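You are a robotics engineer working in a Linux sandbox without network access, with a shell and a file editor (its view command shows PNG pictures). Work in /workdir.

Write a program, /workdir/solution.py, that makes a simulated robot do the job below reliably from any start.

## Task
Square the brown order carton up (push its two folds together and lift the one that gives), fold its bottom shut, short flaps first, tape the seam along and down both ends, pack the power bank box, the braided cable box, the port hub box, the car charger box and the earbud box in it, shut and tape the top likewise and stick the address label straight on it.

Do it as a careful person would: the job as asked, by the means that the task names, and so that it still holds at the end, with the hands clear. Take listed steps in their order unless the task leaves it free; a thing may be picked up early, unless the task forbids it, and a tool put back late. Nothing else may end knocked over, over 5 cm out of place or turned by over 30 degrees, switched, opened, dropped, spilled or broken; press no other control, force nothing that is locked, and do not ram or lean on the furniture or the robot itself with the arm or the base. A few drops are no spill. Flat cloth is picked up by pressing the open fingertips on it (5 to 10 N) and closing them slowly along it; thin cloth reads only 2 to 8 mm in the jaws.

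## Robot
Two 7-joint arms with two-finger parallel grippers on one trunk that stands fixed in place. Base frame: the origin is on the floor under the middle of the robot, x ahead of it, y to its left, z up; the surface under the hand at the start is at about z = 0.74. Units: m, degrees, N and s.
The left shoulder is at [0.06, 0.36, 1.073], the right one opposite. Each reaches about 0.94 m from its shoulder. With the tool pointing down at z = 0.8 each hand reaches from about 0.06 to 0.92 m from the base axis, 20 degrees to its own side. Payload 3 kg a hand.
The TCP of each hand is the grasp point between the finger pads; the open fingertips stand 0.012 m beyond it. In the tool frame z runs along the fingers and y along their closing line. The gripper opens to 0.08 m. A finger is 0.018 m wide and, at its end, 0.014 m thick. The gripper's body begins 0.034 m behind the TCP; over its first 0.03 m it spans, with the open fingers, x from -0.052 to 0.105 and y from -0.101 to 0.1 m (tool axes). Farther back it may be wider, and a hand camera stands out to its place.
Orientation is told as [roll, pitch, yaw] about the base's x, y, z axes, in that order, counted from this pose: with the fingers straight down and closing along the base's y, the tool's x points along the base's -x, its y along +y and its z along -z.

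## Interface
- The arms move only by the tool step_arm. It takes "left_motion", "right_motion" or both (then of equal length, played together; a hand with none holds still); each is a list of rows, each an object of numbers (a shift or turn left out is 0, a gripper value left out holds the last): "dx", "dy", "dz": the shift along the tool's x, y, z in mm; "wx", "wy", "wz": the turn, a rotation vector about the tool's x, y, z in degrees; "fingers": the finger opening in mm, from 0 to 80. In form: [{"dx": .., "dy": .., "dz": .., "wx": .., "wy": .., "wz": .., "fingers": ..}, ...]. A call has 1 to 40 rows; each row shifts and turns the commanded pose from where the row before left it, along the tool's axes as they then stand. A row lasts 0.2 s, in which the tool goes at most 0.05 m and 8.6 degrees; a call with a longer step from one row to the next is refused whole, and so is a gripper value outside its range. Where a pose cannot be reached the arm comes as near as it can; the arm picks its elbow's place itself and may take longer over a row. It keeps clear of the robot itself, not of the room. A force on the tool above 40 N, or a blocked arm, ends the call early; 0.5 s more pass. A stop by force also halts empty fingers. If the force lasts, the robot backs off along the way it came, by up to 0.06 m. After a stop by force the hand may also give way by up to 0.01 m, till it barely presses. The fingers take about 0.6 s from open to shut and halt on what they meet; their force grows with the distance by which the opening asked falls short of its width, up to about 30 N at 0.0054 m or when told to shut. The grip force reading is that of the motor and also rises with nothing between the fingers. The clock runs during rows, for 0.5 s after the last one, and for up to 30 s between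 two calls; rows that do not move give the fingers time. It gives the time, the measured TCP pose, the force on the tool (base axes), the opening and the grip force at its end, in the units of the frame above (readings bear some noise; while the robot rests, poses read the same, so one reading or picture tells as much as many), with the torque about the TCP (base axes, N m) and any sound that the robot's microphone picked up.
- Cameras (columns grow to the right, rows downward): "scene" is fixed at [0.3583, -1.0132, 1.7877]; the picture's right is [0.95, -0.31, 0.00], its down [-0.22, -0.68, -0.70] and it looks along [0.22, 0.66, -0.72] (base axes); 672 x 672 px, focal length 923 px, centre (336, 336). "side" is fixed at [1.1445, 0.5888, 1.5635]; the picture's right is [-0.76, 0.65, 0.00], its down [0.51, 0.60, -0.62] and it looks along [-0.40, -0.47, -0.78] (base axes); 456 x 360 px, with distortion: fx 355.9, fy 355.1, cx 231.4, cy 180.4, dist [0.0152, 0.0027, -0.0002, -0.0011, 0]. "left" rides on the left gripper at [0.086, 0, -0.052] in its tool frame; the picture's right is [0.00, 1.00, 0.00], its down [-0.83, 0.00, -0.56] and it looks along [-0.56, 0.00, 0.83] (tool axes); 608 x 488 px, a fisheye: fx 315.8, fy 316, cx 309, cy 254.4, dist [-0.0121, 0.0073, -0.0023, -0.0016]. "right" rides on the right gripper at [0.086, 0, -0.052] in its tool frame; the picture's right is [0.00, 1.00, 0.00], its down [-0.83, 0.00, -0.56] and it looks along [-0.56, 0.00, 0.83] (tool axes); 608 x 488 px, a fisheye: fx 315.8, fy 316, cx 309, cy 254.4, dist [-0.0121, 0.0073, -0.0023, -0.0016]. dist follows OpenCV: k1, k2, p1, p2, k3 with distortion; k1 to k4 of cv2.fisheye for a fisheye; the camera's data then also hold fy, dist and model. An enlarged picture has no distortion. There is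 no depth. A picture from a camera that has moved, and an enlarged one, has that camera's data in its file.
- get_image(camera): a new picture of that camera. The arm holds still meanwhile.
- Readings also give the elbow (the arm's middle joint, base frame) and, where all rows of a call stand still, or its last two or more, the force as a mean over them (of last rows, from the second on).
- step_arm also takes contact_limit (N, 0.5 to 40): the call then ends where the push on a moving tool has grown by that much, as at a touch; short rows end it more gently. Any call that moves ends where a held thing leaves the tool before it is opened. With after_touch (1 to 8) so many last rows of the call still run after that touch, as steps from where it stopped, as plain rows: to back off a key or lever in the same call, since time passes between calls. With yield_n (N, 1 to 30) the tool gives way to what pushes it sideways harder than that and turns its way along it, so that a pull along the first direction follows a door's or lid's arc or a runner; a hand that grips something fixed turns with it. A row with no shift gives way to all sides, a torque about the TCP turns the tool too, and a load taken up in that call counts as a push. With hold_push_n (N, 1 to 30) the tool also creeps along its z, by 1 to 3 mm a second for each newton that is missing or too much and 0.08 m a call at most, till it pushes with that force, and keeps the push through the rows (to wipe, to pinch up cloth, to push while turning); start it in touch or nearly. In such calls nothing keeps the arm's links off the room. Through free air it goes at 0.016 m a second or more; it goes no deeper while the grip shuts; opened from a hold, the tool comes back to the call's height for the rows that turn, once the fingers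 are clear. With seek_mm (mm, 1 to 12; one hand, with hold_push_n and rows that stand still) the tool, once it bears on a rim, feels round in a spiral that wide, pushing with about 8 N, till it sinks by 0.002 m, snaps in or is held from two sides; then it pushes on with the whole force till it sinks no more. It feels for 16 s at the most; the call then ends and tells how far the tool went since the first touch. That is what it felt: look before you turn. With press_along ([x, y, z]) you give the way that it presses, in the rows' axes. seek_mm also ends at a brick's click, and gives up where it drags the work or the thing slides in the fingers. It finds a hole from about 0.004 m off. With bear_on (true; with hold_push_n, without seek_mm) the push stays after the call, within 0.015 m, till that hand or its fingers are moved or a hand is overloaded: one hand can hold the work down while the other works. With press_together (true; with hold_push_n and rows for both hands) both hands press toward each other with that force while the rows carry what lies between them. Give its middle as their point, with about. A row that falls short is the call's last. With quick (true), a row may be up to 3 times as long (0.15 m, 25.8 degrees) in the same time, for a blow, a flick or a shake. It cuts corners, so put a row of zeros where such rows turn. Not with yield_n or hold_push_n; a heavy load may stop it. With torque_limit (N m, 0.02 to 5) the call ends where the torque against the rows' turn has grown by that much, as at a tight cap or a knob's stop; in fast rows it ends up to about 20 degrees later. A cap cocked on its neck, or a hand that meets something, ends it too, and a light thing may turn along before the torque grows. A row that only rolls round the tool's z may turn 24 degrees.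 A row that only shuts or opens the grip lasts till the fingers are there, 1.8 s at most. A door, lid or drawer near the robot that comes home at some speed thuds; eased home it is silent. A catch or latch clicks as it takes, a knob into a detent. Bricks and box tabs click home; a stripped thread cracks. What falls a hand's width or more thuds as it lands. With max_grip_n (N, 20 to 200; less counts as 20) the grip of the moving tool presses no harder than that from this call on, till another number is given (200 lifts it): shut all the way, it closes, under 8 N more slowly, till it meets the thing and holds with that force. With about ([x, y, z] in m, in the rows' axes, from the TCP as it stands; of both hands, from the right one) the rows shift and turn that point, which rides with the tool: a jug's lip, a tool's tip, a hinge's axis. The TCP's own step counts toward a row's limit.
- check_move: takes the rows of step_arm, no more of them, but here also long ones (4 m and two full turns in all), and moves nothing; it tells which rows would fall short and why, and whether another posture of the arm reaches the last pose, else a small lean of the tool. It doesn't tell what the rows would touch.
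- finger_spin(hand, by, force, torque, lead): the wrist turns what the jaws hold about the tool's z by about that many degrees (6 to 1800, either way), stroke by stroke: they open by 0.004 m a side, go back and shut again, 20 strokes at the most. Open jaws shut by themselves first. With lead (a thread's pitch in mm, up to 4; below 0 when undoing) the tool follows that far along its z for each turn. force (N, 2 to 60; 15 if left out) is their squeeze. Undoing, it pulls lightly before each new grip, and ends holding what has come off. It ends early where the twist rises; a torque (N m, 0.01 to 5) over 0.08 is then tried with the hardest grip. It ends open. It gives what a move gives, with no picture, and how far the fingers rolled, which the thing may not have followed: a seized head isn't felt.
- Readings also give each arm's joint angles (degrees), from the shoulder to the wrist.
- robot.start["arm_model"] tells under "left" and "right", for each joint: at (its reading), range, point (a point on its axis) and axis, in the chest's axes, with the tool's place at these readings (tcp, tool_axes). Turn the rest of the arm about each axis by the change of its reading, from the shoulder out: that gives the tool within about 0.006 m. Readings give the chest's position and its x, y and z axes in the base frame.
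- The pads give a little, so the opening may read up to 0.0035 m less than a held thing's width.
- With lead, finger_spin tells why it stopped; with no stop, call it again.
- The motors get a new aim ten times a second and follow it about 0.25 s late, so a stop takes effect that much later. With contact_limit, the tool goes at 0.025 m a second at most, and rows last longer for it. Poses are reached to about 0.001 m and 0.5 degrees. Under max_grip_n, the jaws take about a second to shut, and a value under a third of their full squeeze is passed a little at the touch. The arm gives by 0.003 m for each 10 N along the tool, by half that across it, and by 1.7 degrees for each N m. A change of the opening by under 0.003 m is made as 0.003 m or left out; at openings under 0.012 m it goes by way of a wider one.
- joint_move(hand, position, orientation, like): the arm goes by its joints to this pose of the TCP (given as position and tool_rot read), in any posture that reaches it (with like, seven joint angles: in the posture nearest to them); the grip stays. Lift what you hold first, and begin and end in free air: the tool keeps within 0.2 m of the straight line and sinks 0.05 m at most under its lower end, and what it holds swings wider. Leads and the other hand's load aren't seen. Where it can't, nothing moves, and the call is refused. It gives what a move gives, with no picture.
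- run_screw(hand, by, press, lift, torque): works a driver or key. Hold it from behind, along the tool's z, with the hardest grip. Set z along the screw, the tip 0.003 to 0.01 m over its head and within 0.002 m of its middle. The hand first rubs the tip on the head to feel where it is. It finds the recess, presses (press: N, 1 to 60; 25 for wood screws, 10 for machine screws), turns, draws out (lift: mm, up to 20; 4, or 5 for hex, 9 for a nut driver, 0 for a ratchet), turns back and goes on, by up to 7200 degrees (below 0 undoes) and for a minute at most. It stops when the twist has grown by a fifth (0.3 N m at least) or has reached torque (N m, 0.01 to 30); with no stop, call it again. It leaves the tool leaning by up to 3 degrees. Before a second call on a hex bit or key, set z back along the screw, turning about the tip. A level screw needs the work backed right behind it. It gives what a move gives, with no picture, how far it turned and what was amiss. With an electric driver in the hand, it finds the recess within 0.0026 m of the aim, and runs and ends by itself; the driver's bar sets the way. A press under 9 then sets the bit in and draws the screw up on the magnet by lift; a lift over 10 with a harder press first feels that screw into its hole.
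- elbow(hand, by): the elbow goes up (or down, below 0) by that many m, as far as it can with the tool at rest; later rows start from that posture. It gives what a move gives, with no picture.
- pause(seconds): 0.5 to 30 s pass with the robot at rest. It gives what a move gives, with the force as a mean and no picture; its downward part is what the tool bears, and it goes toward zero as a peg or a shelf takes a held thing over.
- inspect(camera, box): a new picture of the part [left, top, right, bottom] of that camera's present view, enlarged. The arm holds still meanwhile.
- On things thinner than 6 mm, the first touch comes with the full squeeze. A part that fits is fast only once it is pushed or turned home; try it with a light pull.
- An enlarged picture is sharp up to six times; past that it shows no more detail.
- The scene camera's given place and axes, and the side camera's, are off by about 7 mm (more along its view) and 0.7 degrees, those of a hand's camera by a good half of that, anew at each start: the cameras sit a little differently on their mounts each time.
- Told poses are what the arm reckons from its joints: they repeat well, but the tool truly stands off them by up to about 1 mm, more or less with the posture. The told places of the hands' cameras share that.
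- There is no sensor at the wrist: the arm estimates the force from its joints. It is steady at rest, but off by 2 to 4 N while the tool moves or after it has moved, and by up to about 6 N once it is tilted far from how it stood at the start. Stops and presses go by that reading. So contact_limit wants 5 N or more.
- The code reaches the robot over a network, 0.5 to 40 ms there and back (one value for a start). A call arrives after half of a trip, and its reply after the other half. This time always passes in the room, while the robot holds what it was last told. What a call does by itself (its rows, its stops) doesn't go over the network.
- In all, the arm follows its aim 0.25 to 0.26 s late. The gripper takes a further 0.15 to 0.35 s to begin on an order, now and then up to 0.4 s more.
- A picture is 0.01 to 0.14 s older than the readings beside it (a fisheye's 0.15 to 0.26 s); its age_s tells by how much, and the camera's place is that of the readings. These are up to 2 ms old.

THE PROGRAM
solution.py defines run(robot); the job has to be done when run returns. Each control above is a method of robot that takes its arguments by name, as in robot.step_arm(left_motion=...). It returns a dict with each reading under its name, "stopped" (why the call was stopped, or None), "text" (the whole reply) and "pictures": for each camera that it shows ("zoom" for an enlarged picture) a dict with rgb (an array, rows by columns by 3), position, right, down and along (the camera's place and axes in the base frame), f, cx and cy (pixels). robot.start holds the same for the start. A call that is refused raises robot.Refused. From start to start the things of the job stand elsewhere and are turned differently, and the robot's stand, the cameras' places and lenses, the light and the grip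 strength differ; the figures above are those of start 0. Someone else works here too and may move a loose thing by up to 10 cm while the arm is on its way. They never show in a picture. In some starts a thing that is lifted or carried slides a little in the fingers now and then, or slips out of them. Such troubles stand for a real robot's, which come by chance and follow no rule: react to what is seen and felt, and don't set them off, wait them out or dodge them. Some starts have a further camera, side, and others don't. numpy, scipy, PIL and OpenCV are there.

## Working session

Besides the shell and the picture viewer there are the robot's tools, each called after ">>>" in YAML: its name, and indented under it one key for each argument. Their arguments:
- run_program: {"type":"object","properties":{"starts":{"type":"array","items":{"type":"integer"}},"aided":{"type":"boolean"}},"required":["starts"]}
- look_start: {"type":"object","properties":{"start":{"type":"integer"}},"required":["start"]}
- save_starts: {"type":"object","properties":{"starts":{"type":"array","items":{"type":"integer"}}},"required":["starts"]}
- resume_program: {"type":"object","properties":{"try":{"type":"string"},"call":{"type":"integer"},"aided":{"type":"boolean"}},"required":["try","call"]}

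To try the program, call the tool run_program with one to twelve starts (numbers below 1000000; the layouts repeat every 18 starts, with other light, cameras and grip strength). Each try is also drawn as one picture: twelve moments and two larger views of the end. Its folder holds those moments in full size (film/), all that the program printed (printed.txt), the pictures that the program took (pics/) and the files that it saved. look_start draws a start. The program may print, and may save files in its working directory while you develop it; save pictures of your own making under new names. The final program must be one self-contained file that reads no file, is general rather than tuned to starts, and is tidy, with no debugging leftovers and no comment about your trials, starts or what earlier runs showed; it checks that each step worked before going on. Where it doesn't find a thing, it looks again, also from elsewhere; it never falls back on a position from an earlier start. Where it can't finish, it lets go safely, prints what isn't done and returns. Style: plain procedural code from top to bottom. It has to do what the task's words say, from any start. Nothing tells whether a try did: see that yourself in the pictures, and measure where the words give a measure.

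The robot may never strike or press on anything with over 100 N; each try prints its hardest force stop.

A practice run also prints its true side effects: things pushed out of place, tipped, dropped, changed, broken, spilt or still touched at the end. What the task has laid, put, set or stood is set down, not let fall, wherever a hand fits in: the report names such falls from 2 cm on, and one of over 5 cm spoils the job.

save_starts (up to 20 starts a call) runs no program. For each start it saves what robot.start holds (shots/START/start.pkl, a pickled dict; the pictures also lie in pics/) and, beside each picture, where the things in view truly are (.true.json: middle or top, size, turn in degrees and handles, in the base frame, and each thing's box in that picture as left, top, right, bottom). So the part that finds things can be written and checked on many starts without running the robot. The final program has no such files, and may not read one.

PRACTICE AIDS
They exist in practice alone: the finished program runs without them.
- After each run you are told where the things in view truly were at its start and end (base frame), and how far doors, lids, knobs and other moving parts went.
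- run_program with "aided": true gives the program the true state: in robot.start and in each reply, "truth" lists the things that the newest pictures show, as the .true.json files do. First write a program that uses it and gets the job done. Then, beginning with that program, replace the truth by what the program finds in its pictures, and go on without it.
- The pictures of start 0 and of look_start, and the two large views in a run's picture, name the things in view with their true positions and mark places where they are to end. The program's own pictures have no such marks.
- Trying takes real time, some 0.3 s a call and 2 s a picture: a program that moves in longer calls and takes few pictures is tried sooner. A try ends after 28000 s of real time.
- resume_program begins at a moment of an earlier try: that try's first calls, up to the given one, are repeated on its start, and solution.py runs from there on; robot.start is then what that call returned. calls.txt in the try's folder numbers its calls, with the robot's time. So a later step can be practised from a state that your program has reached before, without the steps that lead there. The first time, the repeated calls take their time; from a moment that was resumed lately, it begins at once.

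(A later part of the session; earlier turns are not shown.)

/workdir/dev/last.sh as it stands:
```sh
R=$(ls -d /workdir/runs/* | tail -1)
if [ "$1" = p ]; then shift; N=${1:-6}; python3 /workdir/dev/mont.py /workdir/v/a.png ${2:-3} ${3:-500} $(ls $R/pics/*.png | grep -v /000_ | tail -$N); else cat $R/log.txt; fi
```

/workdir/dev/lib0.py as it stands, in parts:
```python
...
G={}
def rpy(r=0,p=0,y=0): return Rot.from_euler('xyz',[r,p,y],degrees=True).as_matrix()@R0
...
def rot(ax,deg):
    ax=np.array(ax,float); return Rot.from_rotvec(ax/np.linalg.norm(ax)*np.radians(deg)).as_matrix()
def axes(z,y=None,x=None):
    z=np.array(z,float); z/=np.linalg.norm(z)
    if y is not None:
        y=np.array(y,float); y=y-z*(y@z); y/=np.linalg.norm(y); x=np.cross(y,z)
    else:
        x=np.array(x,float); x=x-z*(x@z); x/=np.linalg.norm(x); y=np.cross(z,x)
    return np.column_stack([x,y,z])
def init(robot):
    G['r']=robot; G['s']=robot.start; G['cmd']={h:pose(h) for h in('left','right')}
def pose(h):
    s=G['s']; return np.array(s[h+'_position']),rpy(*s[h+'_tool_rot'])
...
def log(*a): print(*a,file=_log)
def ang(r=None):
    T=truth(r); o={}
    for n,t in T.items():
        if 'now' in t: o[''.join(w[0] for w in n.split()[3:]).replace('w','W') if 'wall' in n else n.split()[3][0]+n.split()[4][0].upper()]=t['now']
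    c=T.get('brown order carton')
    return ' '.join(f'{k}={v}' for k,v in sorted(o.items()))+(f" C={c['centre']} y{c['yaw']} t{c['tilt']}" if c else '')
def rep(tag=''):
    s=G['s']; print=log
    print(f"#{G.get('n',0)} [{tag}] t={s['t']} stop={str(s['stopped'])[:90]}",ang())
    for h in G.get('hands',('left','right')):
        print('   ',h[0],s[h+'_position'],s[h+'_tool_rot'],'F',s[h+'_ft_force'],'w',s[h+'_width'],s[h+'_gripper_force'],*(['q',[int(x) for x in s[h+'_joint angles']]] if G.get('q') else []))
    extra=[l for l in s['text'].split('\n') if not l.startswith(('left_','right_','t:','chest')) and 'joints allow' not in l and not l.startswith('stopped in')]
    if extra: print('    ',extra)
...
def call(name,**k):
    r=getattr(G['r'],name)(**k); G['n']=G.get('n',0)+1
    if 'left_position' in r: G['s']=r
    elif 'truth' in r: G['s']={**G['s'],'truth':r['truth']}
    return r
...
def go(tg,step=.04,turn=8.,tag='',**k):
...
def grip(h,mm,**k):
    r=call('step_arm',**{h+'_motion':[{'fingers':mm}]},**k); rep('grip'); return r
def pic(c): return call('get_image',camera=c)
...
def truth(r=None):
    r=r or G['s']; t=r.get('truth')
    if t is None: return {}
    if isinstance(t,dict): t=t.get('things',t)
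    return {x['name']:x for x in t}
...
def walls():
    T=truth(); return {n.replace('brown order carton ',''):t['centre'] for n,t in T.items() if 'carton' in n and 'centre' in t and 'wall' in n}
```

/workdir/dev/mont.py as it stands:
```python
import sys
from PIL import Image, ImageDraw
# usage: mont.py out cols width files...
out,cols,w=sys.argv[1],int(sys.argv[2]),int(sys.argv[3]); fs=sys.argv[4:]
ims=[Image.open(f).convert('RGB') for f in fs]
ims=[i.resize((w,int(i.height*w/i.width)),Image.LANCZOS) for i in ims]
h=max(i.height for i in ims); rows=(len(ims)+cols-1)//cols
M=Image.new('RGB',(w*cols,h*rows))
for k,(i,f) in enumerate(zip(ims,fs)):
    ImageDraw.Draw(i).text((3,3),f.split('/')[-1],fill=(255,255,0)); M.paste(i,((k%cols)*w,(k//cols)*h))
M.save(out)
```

```bash
cd /workdir; sh dev/last.sh | cut -c1-200 | tail -62; sh dev/last.sh p 8 4 400
```

```text
#1 [] t=41.7 stop=None bB=-0.4 bT=0.1 bW=119.5 fB=0.0 lB=0.0 lT=-1.3 lW=60.5 rB=-0.6 rW=60.5 C=[0.585, 0.096, 0.882] y-90.0 t90
    l [0.7451, 0.1009, 1.0038] [-0.3, -0.6, -90.0] F [0.8, 2.0, 2.8] w 0.0032 26.0 q [13, 37, 10, 74, -6, 68, -66]
    r [0.6498, -0.3492, 1.0497] [0.0, -0.1, 89.9] F [1.0, 0.0, 0.6] w 0.0601 0.1 q [-6, 8, 8, 111, -1, 60, -88]
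bB=-0.4 bT=0.1 bW=119.6 fB=0.0 lB=0.0 lW=60.4 rB=-0.6 rW=60.4 C=[0.585, 0.096, 0.882] y-90.0 t90 {'back wall': [0.745, 0.007, 0.882], 'left wall': [0.666, 0.183, 0.882], 'right wall': [0.664, -0.08, 0
#3 [] t=44.1 stop=None bB=-0.4 bT=0.1 bW=119.8 fB=0.0 lB=0.0 lW=60.2 rB=-0.6 rW=60.2 C=[0.585, 0.096, 0.882] y-90.0 t90
    r [0.5856, -0.0127, 1.0713] [0.0, -29.7, 90.0] F [-0.5, -0.8, 0.2] w 0.0601 0.0 q [6, 8, 23, 113, 30, 47, -80]
#4 [] t=45.4 stop=None bB=-0.4 bW=119.8 fB=0.0 lB=0.0 lW=60.2 rB=-0.6 rT=0.5 rW=60.2 C=[0.585, 0.095, 0.882] y-90.0 t90
    r [0.586, -0.0125, 1.0007] [0.0, -29.8, 90.1] F [-0.6, 0.4, 3.6] w 0.0601 0.0 q [6, 14, 23, 117, 32, 39, -85]
#6 [grip] t=46.9 stop=None bB=-0.4 bW=119.9 fB=0.4 lB=0.0 lW=60.1 rB=-0.6 rT=0.5 rW=60.1 C=[0.585, 0.096, 0.882] y-90.0 t90
    r [0.5857, -0.0123, 1.0005] [0.1, -29.8, 90.0] F [-1.1, 0.5, 3.5] w 0.0032 26.2 q [6, 14, 23, 117, 32, 39, -84]
#7 [] t=50.6 stop=None bB=0.8 bW=50.5 fB=0.7 lB=0.0 lW=129.5 rB=-10.2 rT=0.5 rW=129.5 C=[0.611, -0.112, 0.882] y-88.0 t90
bB=0.8 bW=50.5 fB=0.7 lB=0.0 lW=129.5 rB=-10.2 rT=0.5 rW=129.5 C=[0.611, -0.112, 0.882] y-88.0 t90
#9 [] t=53.4 stop=None bB=-0.2 bW=107.2 fB=0.2 lB=0.0 lW=72.8 rB=-1.5 rT=0.5 rW=72.8 C=[0.569, 0.058, 0.882] y-90.0 t90
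#10 [grip] t=54.7 stop=None bB=-0.3 bW=107.4 fB=0.2 lB=0.0 lW=72.6 rB=-1.5 rT=0.5 rW=72.6 C=[0.57, 0.059, 0.881] y-90.0 t90
#11 [] t=55.6 stop=None bB=-0.4 bT=0.3 bW=107.4 fB=0.2 lB=0.0 lW=72.6 rB=-1.5 rW=72.6 C=[0.569, 0.059, 0.881] y-90.0 t90
REST bB=-0.4 bT=0.3 bW=107.5 fB=0.2 lB=0.0 lW=72.5 rB=-1.5 rW=72.5 C=[0.569, 0.059, 0.881] y-90.0 t90 {'back wall': [0.745, 0.007, 0.881], 'left wall': [0.657, 0.165, 0.881], 'right wall': [0.658, -0.
#14 [] t=59.4 stop=None bB=-0.4 bW=107.5 fB=0.2 lB=0.0 lW=72.5 rB=-1.5 rT=0.5 rW=72.5 C=[0.569, 0.06, 0.881] y-90.0 t90
#15 [grip] t=60.9 stop=None bB=-0.2 bW=107.9 fB=0.7 lB=0.0 lW=72.1 rB=-1.5 rT=0.5 rW=72.1 C=[0.57, 0.06, 0.881] y-89.0 t90
#16 [] t=64.4 stop=None bB=0.0 bW=45.0 fB=-1.6 lB=0.0 lW=135.0 rB=-8.0 rT=0.5 rW=135.0 C=[0.641, -0.141, 0.882] y-83.0 t90
bB=0.0 bW=45.0 fB=-1.6 lB=0.0 lW=135.0 rB=-8.0 rT=0.5 rW=135.0 C=[0.641, -0.141, 0.882] y-83.0 t90
#18 [] t=67.2 stop=None bB=0.2 bW=91.1 fB=0.3 lB=0.0 lW=88.9 rB=-1.5 rT=0.5 rW=88.9 C=[0.563, 0.007, 0.882] y-89.0 t90
#19 [grip] t=68.7 stop=None bB=-0.2 bW=91.6 fB=0.4 lB=0.0 lW=88.4 rB=-1.5 rT=0.5 rW=88.4 C=[0.562, 0.009, 0.881] y-90.0 t90
#20 [] t=69.6 stop=None bB=-0.3 bW=93.0 fB=0.4 lB=0.0 lT=-1.3 lW=87.0 rB=-1.5 rW=87.0 C=[0.562, 0.015, 0.881] y-90.0 t90
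REST bB=-0.3 bW=93.1 fB=0.4 lB=0.0 lT=-1.3 lW=86.9 rB=-1.5 rW=86.9 C=[0.562, 0.015, 0.881] y-90.0 t90 {'back wall': [0.745, 0.006, 0.881], 'left wall': [0.653, 0.142, 0.881], 'right wall': [0.654, -0.
#23 [] t=73.4 stop=None bB=-0.3 bW=93.7 fB=0.4 lB=0.0 lW=86.3 rB=-1.5 rT=0.5 rW=86.3 C=[0.562, 0.016, 0.881] y-90.0 t90
#24 [grip] t=74.9 stop=None bB=-0.2 bW=94.0 fB=0.6 lB=0.0 lW=86.0 rB=-1.5 rT=0.5 rW=86.0 C=[0.563, 0.017, 0.881] y-89.0 t90
#25 [] t=80.2 stop=None bB=-0.8 bW=45.0 fB=-4.2 lB=0.0 lT=-1.2 lW=135.0 rB=-7.3 rT=1.0 rW=135.0 C=[0.672, -0.156, 0.882] y-75.0 t90
bB=-0.8 bW=45.0 fB=-4.2 lB=0.0 lT=-1.2 lW=135.0 rB=-7.3 rT=1.0 rW=135.0 C=[0.672, -0.156, 0.882] y-75.0 t90
#27 [] t=83.0 stop=None bB=0.3 bW=77.5 fB=0.6 lB=0.0 lW=102.5 rB=-1.5 rT=1.0 rW=102.5 C=[0.568, -0.037, 0.882] y-89.0 t90
#28 [grip] t=84.5 stop=None bB=-0.2 bW=76.2 fB=0.7 lB=0.0 lW=103.8 rB=-4.2 rT=1.0 rW=103.8 C=[0.568, -0.041, 0.881] y-89.0 t90
#29 [] t=85.4 stop=None bB=-0.4 bW=84.8 fB=0.7 lB=0.0 lT=-1.2 lW=95.2 rB=-1.3 rW=95.2 C=[0.562, -0.012, 0.881] y-90.0 t90
REST bB=-0.4 bW=85.0 fB=0.7 lB=0.0 lT=-1.2 lW=95.0 rB=-1.3 rW=95.0 C=[0.562, -0.012, 0.881] y-90.0 t90 {'back wall': [0.745, 0.005, 0.881], 'left wall': [0.652, 0.128, 0.881], 'right wall': [0.654, -0
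#32 [] t=89.4 stop=None bB=-0.4 bW=85.9 fB=0.7 lB=0.0 lW=94.1 rB=-1.3 rT=1.0 rW=94.1 C=[0.561, -0.009, 0.881] y-90.0 t90
#33 [grip] t=91.1 stop=None bB=-0.1 bW=86.7 fB=0.7 lB=0.0 lW=93.3 rB=-1.3 rT=1.0 rW=93.3 C=[0.563, -0.008, 0.881] y-89.0 t90
```

View /workdir/v/a.png

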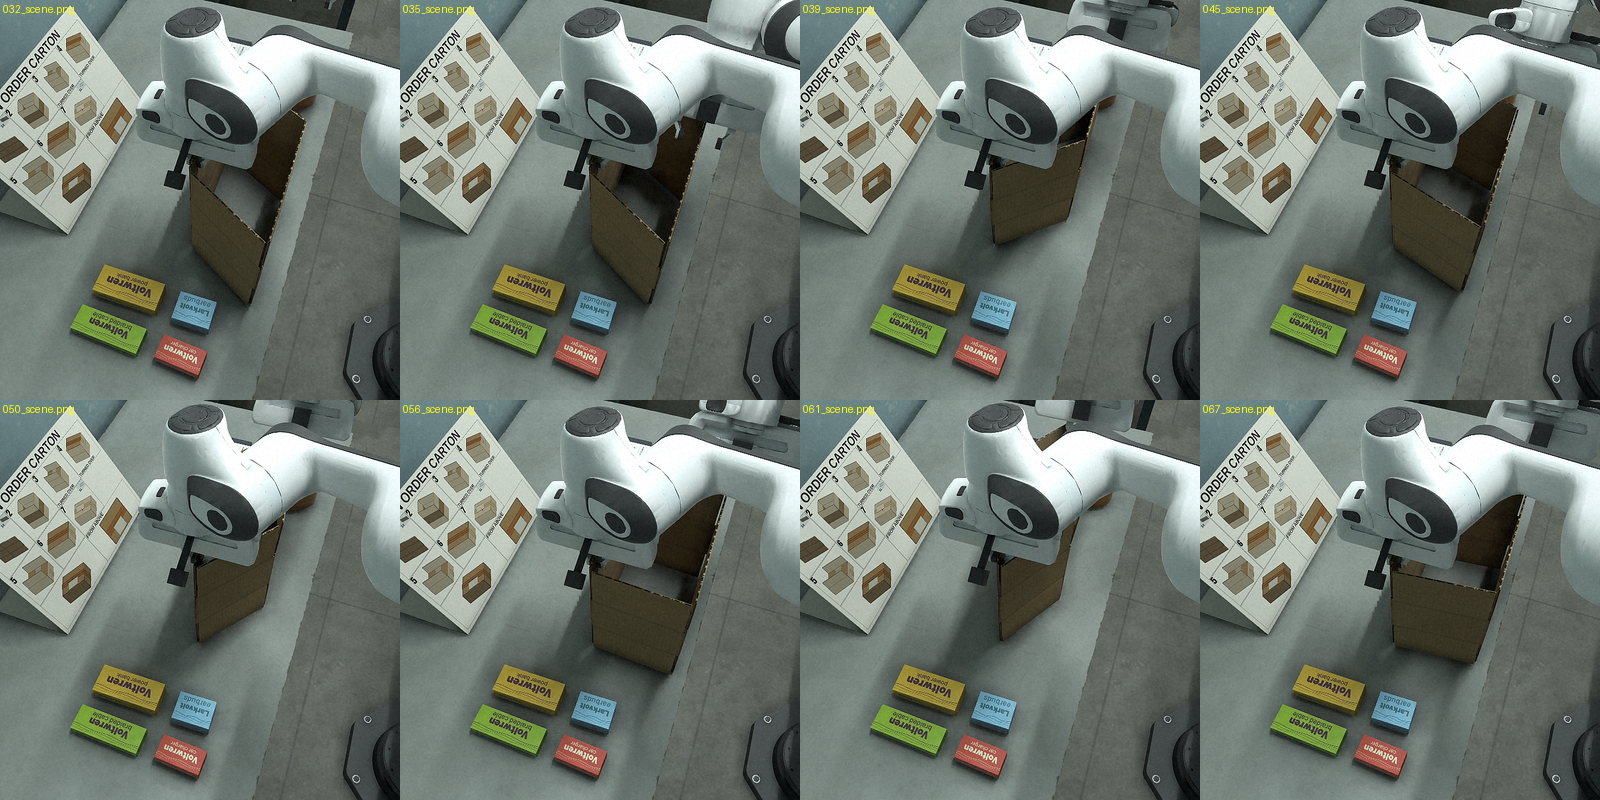

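```bash
cd /workdir; sed -n 20,32p runs/020_start11/calls.txt | tr '\n' ';'
cat > dev/e1.py <<'EOF'
def run(robot):
    init(robot); G['hands']=[]
    RL=rpy(0,0,-90); RR=rot([1,0,0],30)@rpy(0,0,90)
    L=np.array([.745,.10,1.002])
    def P(a,z=0):
        a=np.radians(a); return L+[-.176*np.sin(a)-.004,.04+.176*np.cos(a)-.235,z]
    a=60
    for top,t in ((110,10),(110,30),(122,1),(122,5),(122,20)):
        go({'right':[(P(x),RR) for x in np.linspace(a+5,top,5)]},step=.02); call('pause',seconds=t); pic('scene'); log('HOLD',t,ang())
        go({'right':[(P(x),RR) for x in np.linspace(top,max(a,top-50),4)]},step=.02)
        grip('right',70); go({'right':(P(max(a,top-50),.06),RR)}); call('pause',seconds=1); pic('scene'); log('REST',ang())
        call('pause',seconds=20); pic('scene'); log('REST20',ang())
        a=180-truth()['brown order carton back wall']['now']
        go({'right':[(P(a,.06),RR),(P(a),RR)]},step=.02); grip('right',0)
EOF
cat dev/lib0.py dev/e1.py > solution.py
```

```text
20 39.8 s step_arm;21 39.9 s get_image;22 41.7 s step_arm;23 41.8 s get_image;24 44.1 s step_arm;25 45.4 s step_arm;26 45.4 s get_image;27 46.9 s step_arm;28 50.6 s step_arm;29 50.6 s get_image;30 53.4 s step_arm;31 54.7 s step_arm;32 55.6 s step_arm;
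```

>>> resume_program:
  try: "020_start11"
  call: 27
  aided: true

```text
start 11: the program ran to its end; ended at 278 s after 60 calls; force stops 0; side effects: order carton back bottom is still touched; order carton front bottom is still touched; picture: runs/021_start11/film.png
truly, at the start (base frame, m): brown order carton middle [0.73, 0.09, 0.742], turned -90.0 degrees; power bank box middle [0.825, 0.285, 0.758], turned 1.0 degrees; brown order carton inside top [0.685, 0.09, 0.833], turned -90.0 degrees; braided cable box middle [0.83, 0.372, 0.753], turned -1.0 degrees; port hub box middle [0.81, -0.28, 0.754], turned 1.0 degrees; car charger box middle [0.68, 0.372, 0.758], turned -2.0 degrees; earbud box middle [0.685, 0.285, 0.759], turned 2.0 degrees; address label middle [0.815, -0.405, 0.815], turned -90.0 degrees; brown order carton left bottom flap middle [0.638, 0.13, 0.749], turned to 0.0 degrees (shut 90.0, open 0.0); brown order carton back bottom flap middle [0.634, -0.09, 0.752], turned to 0.0 degrees (shut 90.0, open 0.0); brown order carton right bottom flap middle [0.638, -0.13, 0.745], turned to -0.0 degrees (shut 90.0, open 0.0); brown order carton front bottom flap middle [0.634, 0.09, 0.742], turned to 0.0 degrees (shut 90.0, open 0.0); brown order carton back wall middle [0.73, -0.09, 0.752], turned to 178.0 degrees (shut 90.0, open 0.0); brown order carton left wall middle [0.73, 0.13, 0.749], turned to 2.0 degrees (shut 90.0, open 0.0); brown order carton back top flap middle [0.826, -0.09, 0.752], turned to 0.0 degrees (shut 90.0, open 0.0); red tape gun middle [0.646, -0.416, 0.769], turned 92.0 degrees
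truly, at the end (base frame, m): brown order carton middle [0.572, 0.063, 0.881], turned -89.0 degrees; power bank box middle [0.825, 0.285, 0.758], turned 1.0 degrees; brown order carton inside top [0.664, 0.064, 0.926], turned -89.0 degrees; braided cable box middle [0.83, 0.372, 0.753], turned -1.0 degrees; port hub box middle [0.81, -0.28, 0.754], turned 1.0 degrees; car charger box middle [0.68, 0.372, 0.758], turned -2.0 degrees; earbud box middle [0.685, 0.285, 0.759], turned 2.0 degrees; address label middle [0.815, -0.405, 0.815], turned -90.0 degrees; brown order carton back bottom flap middle [0.747, 0.007, 0.978], turned to 0.0 degrees (shut 90.0, open 0.0); brown order carton front bottom flap middle [0.573, 0.063, 0.978], turned to 1.0 degrees (shut 90.0, open 0.0); brown order carton right bottom flap middle [0.661, -0.098, 0.974], turned to -1.4 degrees (shut 90.0, open 0.0); brown order carton left bottom flap middle [0.658, 0.167, 0.974], turned to 0.0 degrees (shut 90.0, open 0.0); brown order carton back wall middle [0.747, 0.007, 0.881], turned to 109.1 degrees (shut 90.0, open 0.0); brown order carton right wall middle [0.661, -0.097, 0.881], turned to 70.9 degrees (shut 90.0, open 0.0); brown order carton left wall middle [0.658, 0.167, 0.881], turned to 70.9 degrees (shut 90.0, open 0.0); brown order carton right top flap middle [0.661, -0.097, 0.789], turned to 0.4 degrees (shut 90.0, open 0.0)
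truly, parts that move: brown order carton left bottom flap turns from 90 (shut) to 0 (open) degrees: 0 at the start, 0 to 0 on the way, 0 at the end; brown order carton back bottom flap turns from 90 (shut) to 0 (open) degrees: 0 at the start, -3 to 0.5 on the way, 0 at the end; brown order carton right bottom flap turns from 90 (shut) to 0 (open) degrees: -0 at the start, -5 to -0 on the way, -1.4 at the end; brown order carton front bottom flap turns from 90 (shut) to 0 (open) degrees: 0 at the start, -0.4 to 1 on the way, 1 at the end; brown order carton back wall turns from 90 (shut) to 0 (open) degrees: 178 at the start, 60.1 to 178 on the way, 109.1 at the end; brown order carton left wall turns from 90 (shut) to 0 (open) degrees: 2 at the start, 2 to 119.9 on the way, 70.9 at the end; brown order carton back top flap turns from 90 (shut) to 0 (open) degrees: 0 at the start, 0 to 0.8 on the way, 0.4 at the end; brown order carton right wall turns from 90 (shut) to 0 (open) degrees: 63.1 at the start, 57.5 to 119.9 on the way, 70.9 at the end
```

```bash
cd /workdir; sh dev/last.sh | cut -c1-120 | grep -v '^#'
```

```text
HOLD 10 bB=0.5 bW=73.7 fB=0.3 lB=0.0 lW=106.3 rB=-4.6 rT=0.5 rW=106.3 C=[0.572, -0.048, 0.883] y-89.0 t90
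REST bB=-0.1 bT=0.8 bW=121.9 fB=-0.4 lB=0.0 lW=58.1 rB=-1.5 rW=58.1 C=[0.588, 0.102, 0.882] y-90.0 t90
REST20 bB=-0.1 bT=0.8 bW=121.9 fB=-0.4 lB=0.0 lW=58.1 rB=-1.4 rW=58.1 C=[0.588, 0.102, 0.882] y-90.0 t90
HOLD 30 bB=0.3 bW=72.0 fB=0.4 lB=0.0 lW=108.0 rB=-2.1 rT=0.5 rW=108.0 C=[0.573, -0.052, 0.882] y-89.0 t90
REST bB=-0.3 bT=0.6 bW=120.4 fB=0.3 lB=0.0 lW=59.6 rB=-1.5 rW=59.6 C=[0.586, 0.097, 0.881] y-90.0 t90
REST20 bB=-0.4 bT=0.6 bW=120.4 fB=0.3 lB=0.0 lW=59.6 rB=-1.4 rW=59.6 C=[0.586, 0.097, 0.881] y-90.0 t90
HOLD 1 bB=0.1 bW=60.3 fB=0.7 lB=0.0 lW=119.7 rB=-5.0 rT=0.5 rW=119.7 C=[0.589, -0.086, 0.881] y-89.0 t90
REST bB=-0.3 bT=0.4 bW=108.7 fB=0.6 lB=0.0 lW=71.3 rB=-1.4 rW=71.3 C=[0.571, 0.063, 0.881] y-90.0 t90
REST20 bB=-0.3 bT=0.4 bW=108.7 fB=0.6 lB=0.0 lW=71.3 rB=-1.4 rW=71.3 C=[0.571, 0.063, 0.881] y-90.0 t90
HOLD 5 bB=0.2 bW=60.1 fB=0.7 lB=0.0 lW=119.9 rB=-4.9 rT=0.4 rW=119.9 C=[0.59, -0.087, 0.881] y-89.0 t90
REST bB=-0.3 bT=0.4 bW=108.4 fB=0.5 lB=0.0 lW=71.6 rB=-1.5 rW=71.6 C=[0.57, 0.062, 0.881] y-90.0 t90
REST20 bB=-0.3 bT=0.4 bW=108.4 fB=0.5 lB=0.0 lW=71.6 rB=-1.4 rW=71.6 C=[0.57, 0.062, 0.881] y-90.0 t90
HOLD 20 bB=0.2 bW=60.4 fB=0.7 lB=0.0 lT=-1.1 lW=119.6 rB=-4.7 rW=119.6 C=[0.59, -0.086, 0.881] y-89.0 t90
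REST bB=-0.3 bT=0.4 bW=108.4 fB=0.6 lB=0.0 lW=71.6 rB=-1.5 rW=71.6 C=[0.57, 0.062, 0.881] y-90.0 t90
REST20 bB=-0.3 bT=0.4 bW=108.4 fB=0.6 lB=0.0 lW=71.6 rB=-1.4 rW=71.6 C=[0.57, 0.062, 0.881] y-90.0 t90
```

```bash
cd /workdir
cat >> dev/lib0.py <<'EOF'
Z=np.array([0,0,1.])
class Fr:
    def __init__(s,c,beta=45):
        b=np.radians(beta); s.c=np.array([c[0],c[1],0.]); s.u=np.array([np.cos(b),-np.sin(b),0]); s.w=np.cross(Z,s.u); s.M=np.column_stack([s.u,s.w,Z])
    def p(s,u,w,z): return s.c+s.M@[u,w,z]
    def R(s,cam,lean=(0,0)):
        """cam: camera side in (u,w); lean: wrist lean in deg toward (u,w)"""
        R=axes(-Z,x=s.M@[cam[0],cam[1],0]); l=s.M@[lean[0],lean[1],0]; n=np.linalg.norm(l)
        return R if n==0 else rot(np.cross(Z,l),n)@R
def look_truth(tag=''):
    pic('scene'); log(tag,ang())
EOF
cat > dev/e1.py <<'EOF'
def run(robot):
    init(robot); G['hands']=[]
    F=Fr((.68,0))
    go({'right':([.6,-.3,1.1],rpy(0,0,45),0)})
    p,R=pose('left')
    go({'left':[(p+[0,0,.02],R),(F.p(-.093,.092,1.025),F.R((-1,0))),(F.p(-.093,.092,1.003),F.R((-1,0)))]},step=.02,turn=4)
    grip('left',20); go({'left':(F.p(-.093,.092,1.006),F.R((-1,0),(-20,0)))}); grip('left',0)
    look_truth(); log(walls())
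    G['hands']=['right']; G['q']=1
    R=F.R((0,-1))
    def P(phi,r):
        a=np.radians(phi); n=np.array([np.cos(a),np.sin(a)]); t=np.array([-np.sin(a),np.cos(a)])
        c=np.array([.13,.93])+r*t+n*.004
        return F.p(c[0]+.014*np.clip(n[0]*3,-1,1),.025,c[1]+.012)
    go({'right':[(F.p(.17,.025,1.06),R),(F.p(.17,.025,1.0),R)]})
    for phi,r in ((10,.06),(20,.06),(30,.06),(45,.06),(60,.06),(75,.055),(90,.05)):
        go({'right':(P(phi,r),R)},step=.01); call('pause',seconds=.5); rep()
    look_truth()
    go({'right':[(P(60,.05),R),(P(30,.05),R),(P(10,.05),R)]},step=.01); look_truth('REST')
    go({'right':[(P(45,.05),R),(P(90,.05),R),(P(110,.045),R),(P(135,.045),R)]},step=.01); look_truth('135')
    go({'right':[(P(90,.05),R),(P(90,.05)+[0,0,.12],R)]},step=.01); look_truth('REST')
EOF
cat dev/lib0.py dev/e1.py > solution.py
```

```text
(no output)
```

>>> resume_program:
  try: "020_start11"
  call: 43
  aided: true

```text
start 11: the program ran to its end; ended at 106 s after 28 calls; force stops 2, the hardest at 44 N; side effects: order carton back bottom is still touched; picture: runs/022_start11/film.png
truly, at the start (base frame, m): brown order carton middle [0.73, 0.09, 0.742], turned -90.0 degrees; power bank box middle [0.825, 0.285, 0.758], turned 1.0 degrees; brown order carton inside top [0.685, 0.09, 0.833], turned -90.0 degrees; braided cable box middle [0.83, 0.372, 0.753], turned -1.0 degrees; port hub box middle [0.81, -0.28, 0.754], turned 1.0 degrees; car charger box middle [0.68, 0.372, 0.758], turned -2.0 degrees; earbud box middle [0.685, 0.285, 0.759], turned 2.0 degrees; address label middle [0.815, -0.405, 0.815], turned -90.0 degrees; brown order carton left bottom flap middle [0.638, 0.13, 0.749], turned to 0.0 degrees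 (shut 90.0, open 0.0); brown order carton back bottom flap middle [0.634, -0.09, 0.752], turned to 0.0 degrees (shut 90.0, open 0.0); brown order carton right bottom flap middle [0.638, -0.13, 0.745], turned to -0.0 degrees (shut 90.0, open 0.0); brown order carton front bottom flap middle [0.634, 0.09, 0.742], turned to 0.0 degrees (shut 90.0, open 0.0); brown order carton back wall middle [0.73, -0.09, 0.752], turned to 178.0 degrees (shut 90.0, open 0.0); brown order carton left wall middle [0.73, 0.13, 0.749], turned to 2.0 degrees (shut 90.0, open 0.0); brown order carton back top flap middle [0.826, -0.09, 0.752], turned to 0.0 degrees (shut 90.0, open 0.0); red tape gun middle [0.646, -0.416, 0.769], turned 92.0 degrees
truly, at the end (base frame, m): brown order carton middle [0.602, -0.04, 0.882], turned -44.0 degrees; power bank box middle [0.825, 0.285, 0.758], turned 1.0 degrees; brown order carton inside top [0.666, 0.026, 0.926], turned -44.0 degrees; braided cable box middle [0.83, 0.372, 0.753], turned -1.0 degrees; port hub box middle [0.81, -0.28, 0.754], turned 1.0 degrees; car charger box middle [0.68, 0.372, 0.758], turned -2.0 degrees; earbud box middle [0.685, 0.285, 0.759], turned 2.0 degrees; address label middle [0.815, -0.405, 0.815], turned -90.0 degrees; brown order carton right bottom flap middle [0.755, -0.059, 0.969], turned to 26.6 degrees (shut 90.0, open 0.0); brown order carton back bottom flap middle [0.746, 0.076, 0.978], turned to -2.1 degrees (shut 90.0, open 0.0); brown order carton left bottom flap middle [0.579, 0.11, 0.974], turned to 0.0 degrees (shut 90.0, open 0.0); brown order carton back wall middle [0.745, 0.075, 0.881], turned to 97.2 degrees (shut 90.0, open 0.0); brown order carton left wall middle [0.579, 0.11, 0.882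], turned to 82.8 degrees (shut 90.0, open 0.0); brown order carton front bottom flap middle [0.602, -0.04, 0.978], turned to 0.4 degrees (shut 90.0, open 0.0); brown order carton right wall middle [0.767, -0.075, 0.882], turned to 82.8 degrees (shut 90.0, open 0.0); brown order carton back top flap middle [0.745, 0.074, 0.785], turned to 0.7 degrees (shut 90.0, open 0.0)
truly, parts that move: brown order carton left bottom flap turns from 90 (shut) to 0 (open) degrees: 0 at the start, 0 to 0 on the way, 0 at the end; brown order carton back bottom flap turns from 90 (shut) to 0 (open) degrees: 0 at the start, -5.8 to 0.8 on the way, -2.1 at the end; brown order carton right bottom flap turns from 90 (shut) to 0 (open) degrees: -0 at the start, -10.2 to 46.9 on the way, 26.6 at the end; brown order carton front bottom flap turns from 90 (shut) to 0 (open) degrees: 0 at the start, -1.6 to 0.7 on the way, 0.4 at the end; brown order carton back wall turns from 90 (shut) to 0 (open) degrees: 178 at the start, 45 to 178 on the way, 97.2 at the end; brown order carton left wall turns from 90 (shut) to 0 (open) degrees: 2 at the start, 2 to 135 on the way, 82.8 at the end; brown order carton back top flap turns from 90 (shut) to 0 (open) degrees: 0 at the start, 0 to 0.7 on the way, 0.7 at the end; brown order carton right wall turns from 90 (shut) to 0 (open) degrees: 60.1 at the start, 60.1 to 135 on the way, 82.8 at the end
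```

```bash
cd /workdir; sh dev/last.sh | cut -c1-160 | awk '!/^#/ || /stop=s/ || NR%4==0';  sh dev/last.sh p 5 5 360
```

```text
#4 [] t=79.9 stop=None bB=0.2 bT=0.3 bW=98.4 fB=0.4 lB=0.0 lT=-1.2 lW=81.6 rB=-1.4 C=[0.599, -0.046, 0.881] y-45.0 t90
 bB=0.1 bT=0.3 bW=98.4 fB=0.4 lB=0.0 lT=-1.2 lW=81.6 rB=-1.4 C=[0.599, -0.046, 0.881] y-45.0 t90
{'back wall': [0.746, 0.064, 0.881], 'left wall': [0.58, 0.103, 0.881]}
#7 [] t=83.6 stop=None bB=0.3 bW=98.5 fB=0.4 lB=0.0 lT=-1.2 lW=81.5 rB=-1.4 rW=81.5 C=[0.599, -0.046, 0.882] y-45.0 t90
    r [0.8003, -0.117, 1.063] [0.0, 0.1, 45.1] F [-1.2, -0.5, -0.1] w 0.0 18.2 q [14, 60, 14, 24, -12, 95, -24]
     ['right hand out of reach, approached as far as the arm can: row 8 (row 8: the arm is stretched; short by 0.024 m and 0.0 degrees)']
    r [0.7953, -0.0803, 1.0023] [0.1, 0.1, 45.1] F [-1.5, -1.8, 1.1] w 0.0 17.7 q [15, 56, 12, 42, -10, 82, -21]
    r [0.7953, -0.0803, 1.0023] [0.1, 0.1, 45.1] F [-1.3, -1.9, 0.9] w 0.0 18.2 q [15, 56, 12, 42, -10, 82, -21]
    r [0.7881, -0.0728, 1.0003] [0.1, 0.1, 45.0] F [1.4, -1.7, 3.0] w 0.0 18.5 q [15, 53, 12, 47, -10, 80, -20]
    r [0.7881, -0.0728, 1.0003] [0.2, 0.1, 45.0] F [1.4, -1.7, 2.9] w 0.0 17.7 q [15, 53, 13, 47, -10, 80, -20]
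    r [0.7819, -0.0682, 0.9983] [0.1, 0.0, 44.9] F [2.3, -5.4, 4.5] w 0.0 18.1 q [15, 52, 13, 50, -10, 78, -19]
    r [0.7819, -0.0682, 0.9983] [0.1, 0.0, 44.9] F [2.2, -5.2, 4.5] w 0.0 18.3 q [15, 52, 13, 50, -10, 78, -19]
    r [0.775, -0.0607, 0.9947] [-0.3, -0.4, 44.7] F [6.0, -7.4, 12.1] w 0.0 18.2 q [15, 49, 13, 55, -10, 75, -18]
    r [0.775, -0.0606, 0.9946] [-0.3, -0.4, 44.8] F [5.9, -7.2, 12.0] w 0.0 18.6 q [15, 49, 13, 55, -10, 75, -18]
    r [0.7683, -0.0534, 0.9882] [-0.3, -0.7, 44.8] F [3.6, -8.3, 19.1] w 0.0 18.1 q [15, 48, 13, 58, -10, 73, -17]
    r [0.7682, -0.0533, 0.988] [-0.2, -0.7, 44.8] F [3.8, -7.9, 18.8] w 0.0 18.4 q [15, 48, 13, 58, -10, 73, -17]
    r [0.7653, -0.0497, 0.9807] [-0.2, -1.1, 44.8] F [3.1, -12.6, 30.3] w 0.0 17.8 q [15, 48, 13, 60, -10, 71, -16]
    r [0.7663, -0.0511, 0.9773] [-0.3, -1.0, 44.7] F [6.5, -13.2, 26.6] w 0.0 18.3 q [15, 48, 13, 60, -10, 71, -16]
#20 [] t=97.4 stop=stopped in row 2 (right hand): the force on the tool passed its limit at 41 N (the reading bB=-4.3 bW=96.7 fB=0.4 lB=0.0 lW=83.3 rB=46.8 rT=0
    r [0.7661, -0.0523, 0.9764] [-0.6, -1.7, 44.2] F [1.0, -4.3, 8.3] w 0.0047 0.0 q [15, 47, 13, 62, -10, 69, -16]
     ['stops so far: 1, the hardest at 41 N']
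    r [0.7649, -0.0505, 0.976] [-0.7, -1.6, 44.4] F [4.0, -7.2, 7.6] w 0.0 0.1 q [15, 47, 13, 62, -10, 69, -16]
     ['stops so far: 1, the hardest at 41 N']
 bB=-3.9 bW=96.4 fB=0.4 lB=0.0 lW=83.6 rB=46.9 rT=0.5 rW=83.6 C=[0.595, -0.045, 0.881] y-46.0 t90
    r [0.7928, -0.0761, 0.9872] [0.2, 0.1, 45.2] F [-0.7, -0.4, 1.7] w 0.0 0.1 q [15, 55, 12, 45, -10, 79, -20]
     ['stops so far: 1, the hardest at 41 N']
REST bB=-1.1 bW=97.9 fB=0.4 lB=0.0 lW=82.1 rB=22.7 rT=0.5 rW=82.1 C=[0.6, -0.043, 0.882] y-45.0 t90
#25 [] t=102.6 stop=stopped in row 10 (right hand): the force on the tool passed its limit at 44 N (the readin bB=-4.6 bW=97.2 fB=0.4 lB=0.0 lW=82.8 rB=45.9 rT=
    r [0.7652, -0.0501, 0.9722] [-1.1, -1.9, 44.1] F [5.6, -5.6, 7.5] w 0.0 0.0 q [15, 47, 12, 63, -10, 68, -15]
     ['stops so far: 2, the hardest at 44 N']
135 bB=-4.6 bW=97.2 fB=0.4 lB=0.0 lW=82.8 rB=45.9 rT=0.5 rW=82.8 C=[0.595, -0.039, 0.881] y-46.0 t90
    r [0.7519, -0.0352, 1.0615] [0.2, 0.4, 45.3] F [-0.5, 0.6, 0.1] w 0.0 0.1 q [18, 47, 13, 49, -9, 84, -16]
     ['stops so far: 2, the hardest at 44 N']
REST bB=-2.1 bT=0.7 bW=97.2 fB=0.4 lB=0.0 lW=82.8 rB=26.6 rW=82.8 C=[0.602, -0.04, 0.882] y-44.0 t90
```

View /workdir/v/a.png

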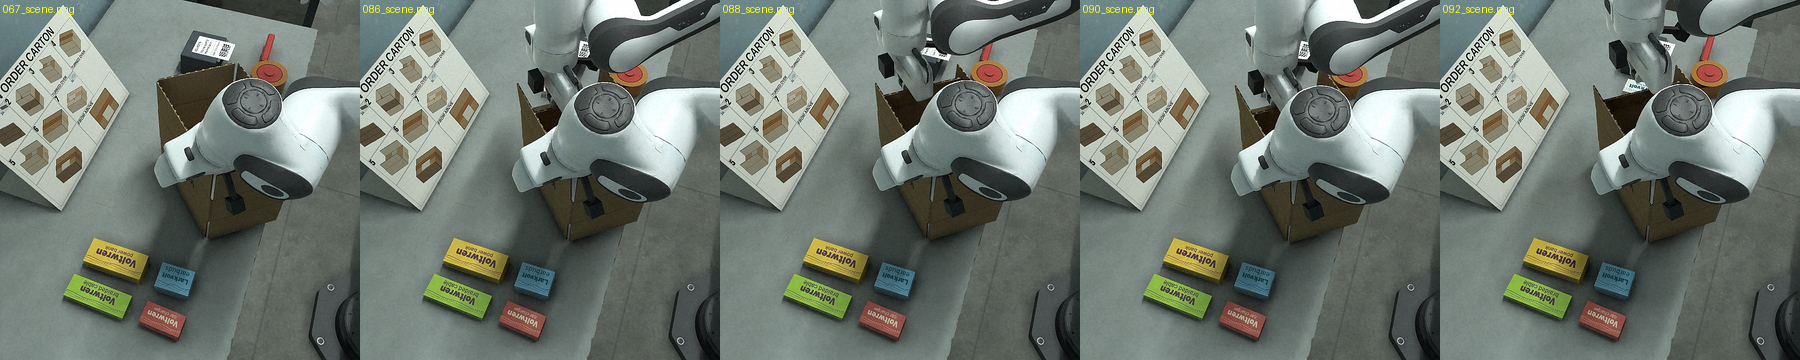

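```bash
cd /workdir; 
cat > dev/e1.py <<'EOF'
def run(robot):
    init(robot); G['hands']=[]
    F=Fr((.67,0),70)
    go({'right':([.6,-.3,1.1],rpy(0,0,20),0)})
    p,R=pose('left')
    go({'left':[(p+[0,0,.02],R),(F.p(-.093,.092,1.025),F.R((-1,0))),(F.p(-.093,.092,1.003),F.R((-1,0)))]},step=.02,turn=4)
    grip('left',40); go({'left':(F.p(-.093,.092,1.06),F.R((-1,0)))})
    go({'left':(F.p(-.2,.02,1.08),F.R((0,-1),(-15,0)),0)})
    look_truth(); log(walls())
    G['hands']=['left','right']; G['q']=1
    def P(s,phi,r,tilt=15):
        a=np.radians(phi); n=np.array([np.cos(a),np.sin(a)]); t=np.array([-np.sin(a),np.cos(a)])
        c=np.array([.13,.93])+r*t+n*.004
        R=F.R((0,-1),(s*tilt,0)); k=np.clip(np.cos(a+np.radians(tilt))*4,-1,1)
        return F.p(s*c[0],.02,c[1])+R@[0,0,-.012]+s*k*.014*(R[:,1]*np.sign(R[:,1]@F.u)),R
    def both(xs): return {'left':[P(-1,*x) for x in xs],'right':[P(1,*x) for x in xs]}
    go(both([(-15,.12),(-15,.07)]))
    G['q']=0
    for x in ((10,.07),(20,.07),(30,.07),(45,.06),(60,.05),(75,.045),(90,.04)):
        go(both([x]),step=.01,contact_limit=15)
    look_truth()
    go(both([(60,.05),(30,.05),(10,.05)]),step=.01); look_truth('REST'); log(walls())
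EOF
cat dev/lib0.py dev/e1.py > solution.py
```

```text
(no output)
```

>>> resume_program:
  try: "020_start11"
  call: 43
  aided: true

```text
start 11: the program ran to its end; ended at 95 s after 17 calls; force stops 0; side effects: none; picture: runs/023_start11/film.png
truly, at the start (base frame, m): brown order carton middle [0.73, 0.09, 0.742], turned -90.0 degrees; power bank box middle [0.825, 0.285, 0.758], turned 1.0 degrees; brown order carton inside top [0.685, 0.09, 0.833], turned -90.0 degrees; braided cable box middle [0.83, 0.372, 0.753], turned -1.0 degrees; port hub box middle [0.81, -0.28, 0.754], turned 1.0 degrees; car charger box middle [0.68, 0.372, 0.758], turned -2.0 degrees; earbud box middle [0.685, 0.285, 0.759], turned 2.0 degrees; address label middle [0.815, -0.405, 0.815], turned -90.0 degrees; brown order carton left bottom flap middle [0.638, 0.13, 0.749], turned to 0.0 degrees (shut 90.0, open 0.0); brown order carton back bottom flap middle [0.634, -0.09, 0.752], turned to 0.0 degrees (shut 90.0, open 0.0); brown order carton right bottom flap middle [0.638, -0.13, 0.745], turned to -0.0 degrees (shut 90.0, open 0.0); brown order carton front bottom flap middle [0.634, 0.09, 0.742], turned to 0.0 degrees (shut 90.0, open 0.0); brown order carton back wall middle [0.73, -0.09, 0.752], turned to 178.0 degrees (shut 90.0, open 0.0); brown order carton left wall middle [0.73, 0.13, 0.749], turned to 2.0 degrees (shut 90.0, open 0.0); brown order carton back top flap middle [0.826, -0.09, 0.752], turned to 0.0 degrees (shut 90.0, open 0.0); red tape gun middle [0.646, -0.416, 0.769], turned 92.0 degrees
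truly, at the end (base frame, m): brown order carton middle [0.584, -0.031, 0.881], turned -70.0 degrees; power bank box middle [0.825, 0.285, 0.758], turned 1.0 degrees; brown order carton inside top [0.671, 0.0, 0.926], turned -70.0 degrees; braided cable box middle [0.83, 0.372, 0.753], turned -1.0 degrees; port hub box middle [0.81, -0.28, 0.754], turned 1.0 degrees; car charger box middle [0.68, 0.372, 0.758], turned -2.0 degrees; earbud box middle [0.685, 0.285, 0.759], turned 2.0 degrees; address label middle [0.815, -0.405, 0.815], turned -90.0 degrees; brown order carton right bottom flap middle [0.706, -0.099, 0.964], turned to 37.8 degrees (shut 90.0, open 0.0); brown order carton left bottom flap middle [0.636, 0.096, 0.964], turned to 38.9 degrees (shut 90.0, open 0.0); brown order carton left wall middle [0.627, 0.124, 0.881], turned to 89.6 degrees (shut 90.0, open 0.0); brown order carton right wall middle [0.715, -0.125, 0.881], turned to 89.6 degrees (shut 90.0, open 0.0); brown order carton back bottom flap middle [0.757, 0.029, 0.978], turned to 0.2 degrees (shut 90.0, open 0.0); brown order carton front bottom flap middle [0.583, -0.031, 0.978], turned to -1.0 degrees (shut 90.0, open 0.0); brown order carton back wall middle [0.758, 0.03, 0.881], turned to 90.4 degrees (shut 90.0, open 0.0); brown order carton left top flap middle [0.627, 0.124, 0.789], turned to -1.2 degrees (shut 90.0, open 0.0)
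truly, parts that move: brown order carton left bottom flap turns from 90 (shut) to 0 (open) degrees: 0 at the start, 0 to 80 on the way, 38.9 at the end; brown order carton back bottom flap turns from 90 (shut) to 0 (open) degrees: 0 at the start, -0.3 to 0.2 on the way, 0.2 at the end; brown order carton right bottom flap turns from 90 (shut) to 0 (open) degrees: -0 at the start, -1.5 to 77.6 on the way, 37.8 at the end; brown order carton front bottom flap turns from 90 (shut) to 0 (open) degrees: 0 at the start, -1 to 0.4 on the way, -1 at the end; brown order carton back wall turns from 90 (shut) to 0 (open) degrees: 178 at the start, 90.1 to 178 on the way, 90.4 at the end; brown order carton left wall turns from 90 (shut) to 0 (open) degrees: 2 at the start, 2 to 89.9 on the way, 89.6 at the end; brown order carton back top flap turns from 90 (shut) to 0 (open) degrees: 0 at the start, 0 to 0.3 on the way, 0.3 at the end; brown order carton right wall turns from 90 (shut) to 0 (open) degrees: 86.9 at the start, 82.5 to 89.9 on the way, 89.6 at the end
```

```bash
cd /workdir; sh dev/last.sh | cut -c1-180 | tail -n +5;  sh dev/last.sh p 3 3 450
```

```text
#5 [] t=81.9 stop=None bB=0.2 bW=97.5 fB=0.4 lB=0.0 lT=-1.3 lW=82.5 rB=-1.5 rW=82.5 C=[0.578, -0.011, 0.881] y-70.0 t90
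 bB=0.2 bW=97.5 fB=0.4 lB=0.0 lT=-1.3 lW=82.5 rB=-1.5 rW=82.5 C=[0.578, -0.011, 0.881] y-70.0 t90
{'left wall': [0.622, 0.134, 0.881], 'back wall': [0.757, 0.03, 0.881], 'right wall': [0.713, -0.114, 0.881]}
#7 [] t=84.0 stop=None bB=0.2 bW=97.5 fB=0.4 lB=0.0 lT=-1.3 lW=82.5 rB=-1.5 rT=0.5 rW=82.5 C=[0.578, -0.011, 0.881] y-70.0 t90
    l [0.6306, 0.1649, 1.0043] [-15.1, -0.2, 19.6] F [-0.2, 1.8, 2.4] w 0.0 18.8 q [13, 9, 2, 119, 17, 43, 24]
    r [0.7472, -0.1511, 1.0043] [14.9, 0.3, 20.5] F [-1.7, -1.0, -0.5] w 0.0 18.4 q [-1, 37, 20, 77, 2, 68, -6]
#8 [] t=85.8 stop=None bB=0.2 bW=93.5 fB=0.4 lB=8.9 lT=-1.2 lW=86.5 rB=9.0 rW=86.5 C=[0.583, -0.023, 0.882] y-71.0 t89
    l [0.6412, 0.1374, 1.0063] [-15.0, -0.1, 19.6] F [-1.9, 4.4, -0.5] w 0.0 19.0
    r [0.7372, -0.1233, 1.0074] [14.8, 0.2, 20.4] F [-0.7, -4.2, -1.2] w 0.0 18.1
#9 [] t=86.8 stop=None bB=0.2 bW=91.1 fB=0.4 lB=15.6 lT=-1.2 lW=88.9 rB=19.0 rW=88.9 C=[0.585, -0.03, 0.882] y-71.0 t90
    l [0.6449, 0.1276, 1.004] [-14.9, -0.2, 19.7] F [-2.2, 6.3, -1.0] w 0.0 19.0
    r [0.7333, -0.1138, 1.0048] [14.7, 0.2, 20.3] F [0.8, -5.2, -0.2] w 0.0 18.4
#10 [] t=87.8 stop=None bB=0.2 bW=90.2 fB=0.4 lB=26.7 lT=-1.2 lW=89.8 rB=28.2 rW=89.8 C=[0.585, -0.03, 0.882] y-71.0 t90
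    l [0.6491, 0.117, 0.9991] [-14.9, -0.2, 19.7] F [-1.3, 6.5, 0.5] w 0.0 18.9
    r [0.729, -0.1027, 1.0005] [14.7, 0.3, 20.3] F [0.4, -4.5, 1.1] w 0.0 18.0
#11 [] t=89.0 stop=None bB=0.2 bW=90.3 fB=0.4 lB=39.6 lT=-1.2 lW=89.7 rB=41.3 rW=89.7 C=[0.584, -0.031, 0.881] y-71.0 t90
    l [0.6525, 0.1074, 0.9864] [-15.5, -0.4, 19.6] F [-0.5, 1.4, 7.6] w 0.0 19.1
    r [0.7258, -0.0924, 0.9874] [15.0, -0.1, 20.4] F [-0.8, -3.0, 6.7] w 0.0 18.0
#12 [] t=90.2 stop=None bB=0.2 bW=90.3 fB=0.4 lB=53.0 lT=-1.2 lW=89.7 rB=54.7 rW=89.7 C=[0.585, -0.031, 0.881] y-71.0 t90
    l [0.6534, 0.1051, 0.9699] [-15.5, -0.4, 19.7] F [1.3, 1.4, 6.9] w 0.0 18.6
    r [0.7249, -0.09, 0.9702] [15.1, 0.0, 20.5] F [-1.3, -0.6, 7.0] w 0.0 18.7
#13 [] t=91.4 stop=None bB=0.2 bW=90.2 fB=-0.5 lB=70.5 lT=-1.2 lW=89.8 rB=69.8 rW=89.8 C=[0.585, -0.031, 0.881] y-71.0 t90
    l [0.6577, 0.0942, 0.9572] [-15.1, -0.2, 19.7] F [-1.7, 6.1, 2.6] w 0.0 18.3
    r [0.7213, -0.0799, 0.9592] [14.8, 0.1, 20.3] F [1.5, -4.2, 4.1] w 0.0 18.4
#14 [] t=92.5 stop=None bB=0.2 bW=90.1 fB=-0.6 lB=80.0 lT=-1.2 lW=89.9 rB=77.6 rW=89.9 C=[0.586, -0.031, 0.881] y-71.0 t90
    l [0.6612, 0.087, 0.9508] [-15.6, -0.3, 19.9] F [-6.1, 15.3, 8.3] w 0.0 19.0
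    r [0.7194, -0.0734, 0.9531] [15.1, 0.1, 19.9] F [4.5, -11.9, 4.6] w 0.0 18.5
 bB=0.2 bW=90.1 fB=-0.6 lB=80.0 lT=-1.2 lW=89.9 rB=77.6 rW=89.9 C=[0.586, -0.031, 0.881] y-71.0 t90
#16 [] t=94.8 stop=None bB=0.2 bW=90.4 fB=-1.0 lB=38.9 lT=-1.2 lW=89.6 rB=37.8 rW=89.6 C=[0.584, -0.031, 0.881] y-70.0 t90
    l [0.6401, 0.1402, 0.9861] [-15.0, -0.3, 19.7] F [0.4, 1.5, 0.9] w 0.0 18.8
    r [0.7378, -0.1264, 0.9877] [14.9, 0.2, 20.4] F [-2.1, -0.2, 0.9] w 0.0 18.3
REST bB=0.2 bW=90.4 fB=-1.0 lB=38.9 lT=-1.2 lW=89.6 rB=37.8 rW=89.6 C=[0.584, -0.031, 0.881] y-70.0 t90
{'left wall': [0.627, 0.124, 0.881], 'right wall': [0.715, -0.125, 0.881], 'back wall': [0.758, 0.03, 0.881]}
```

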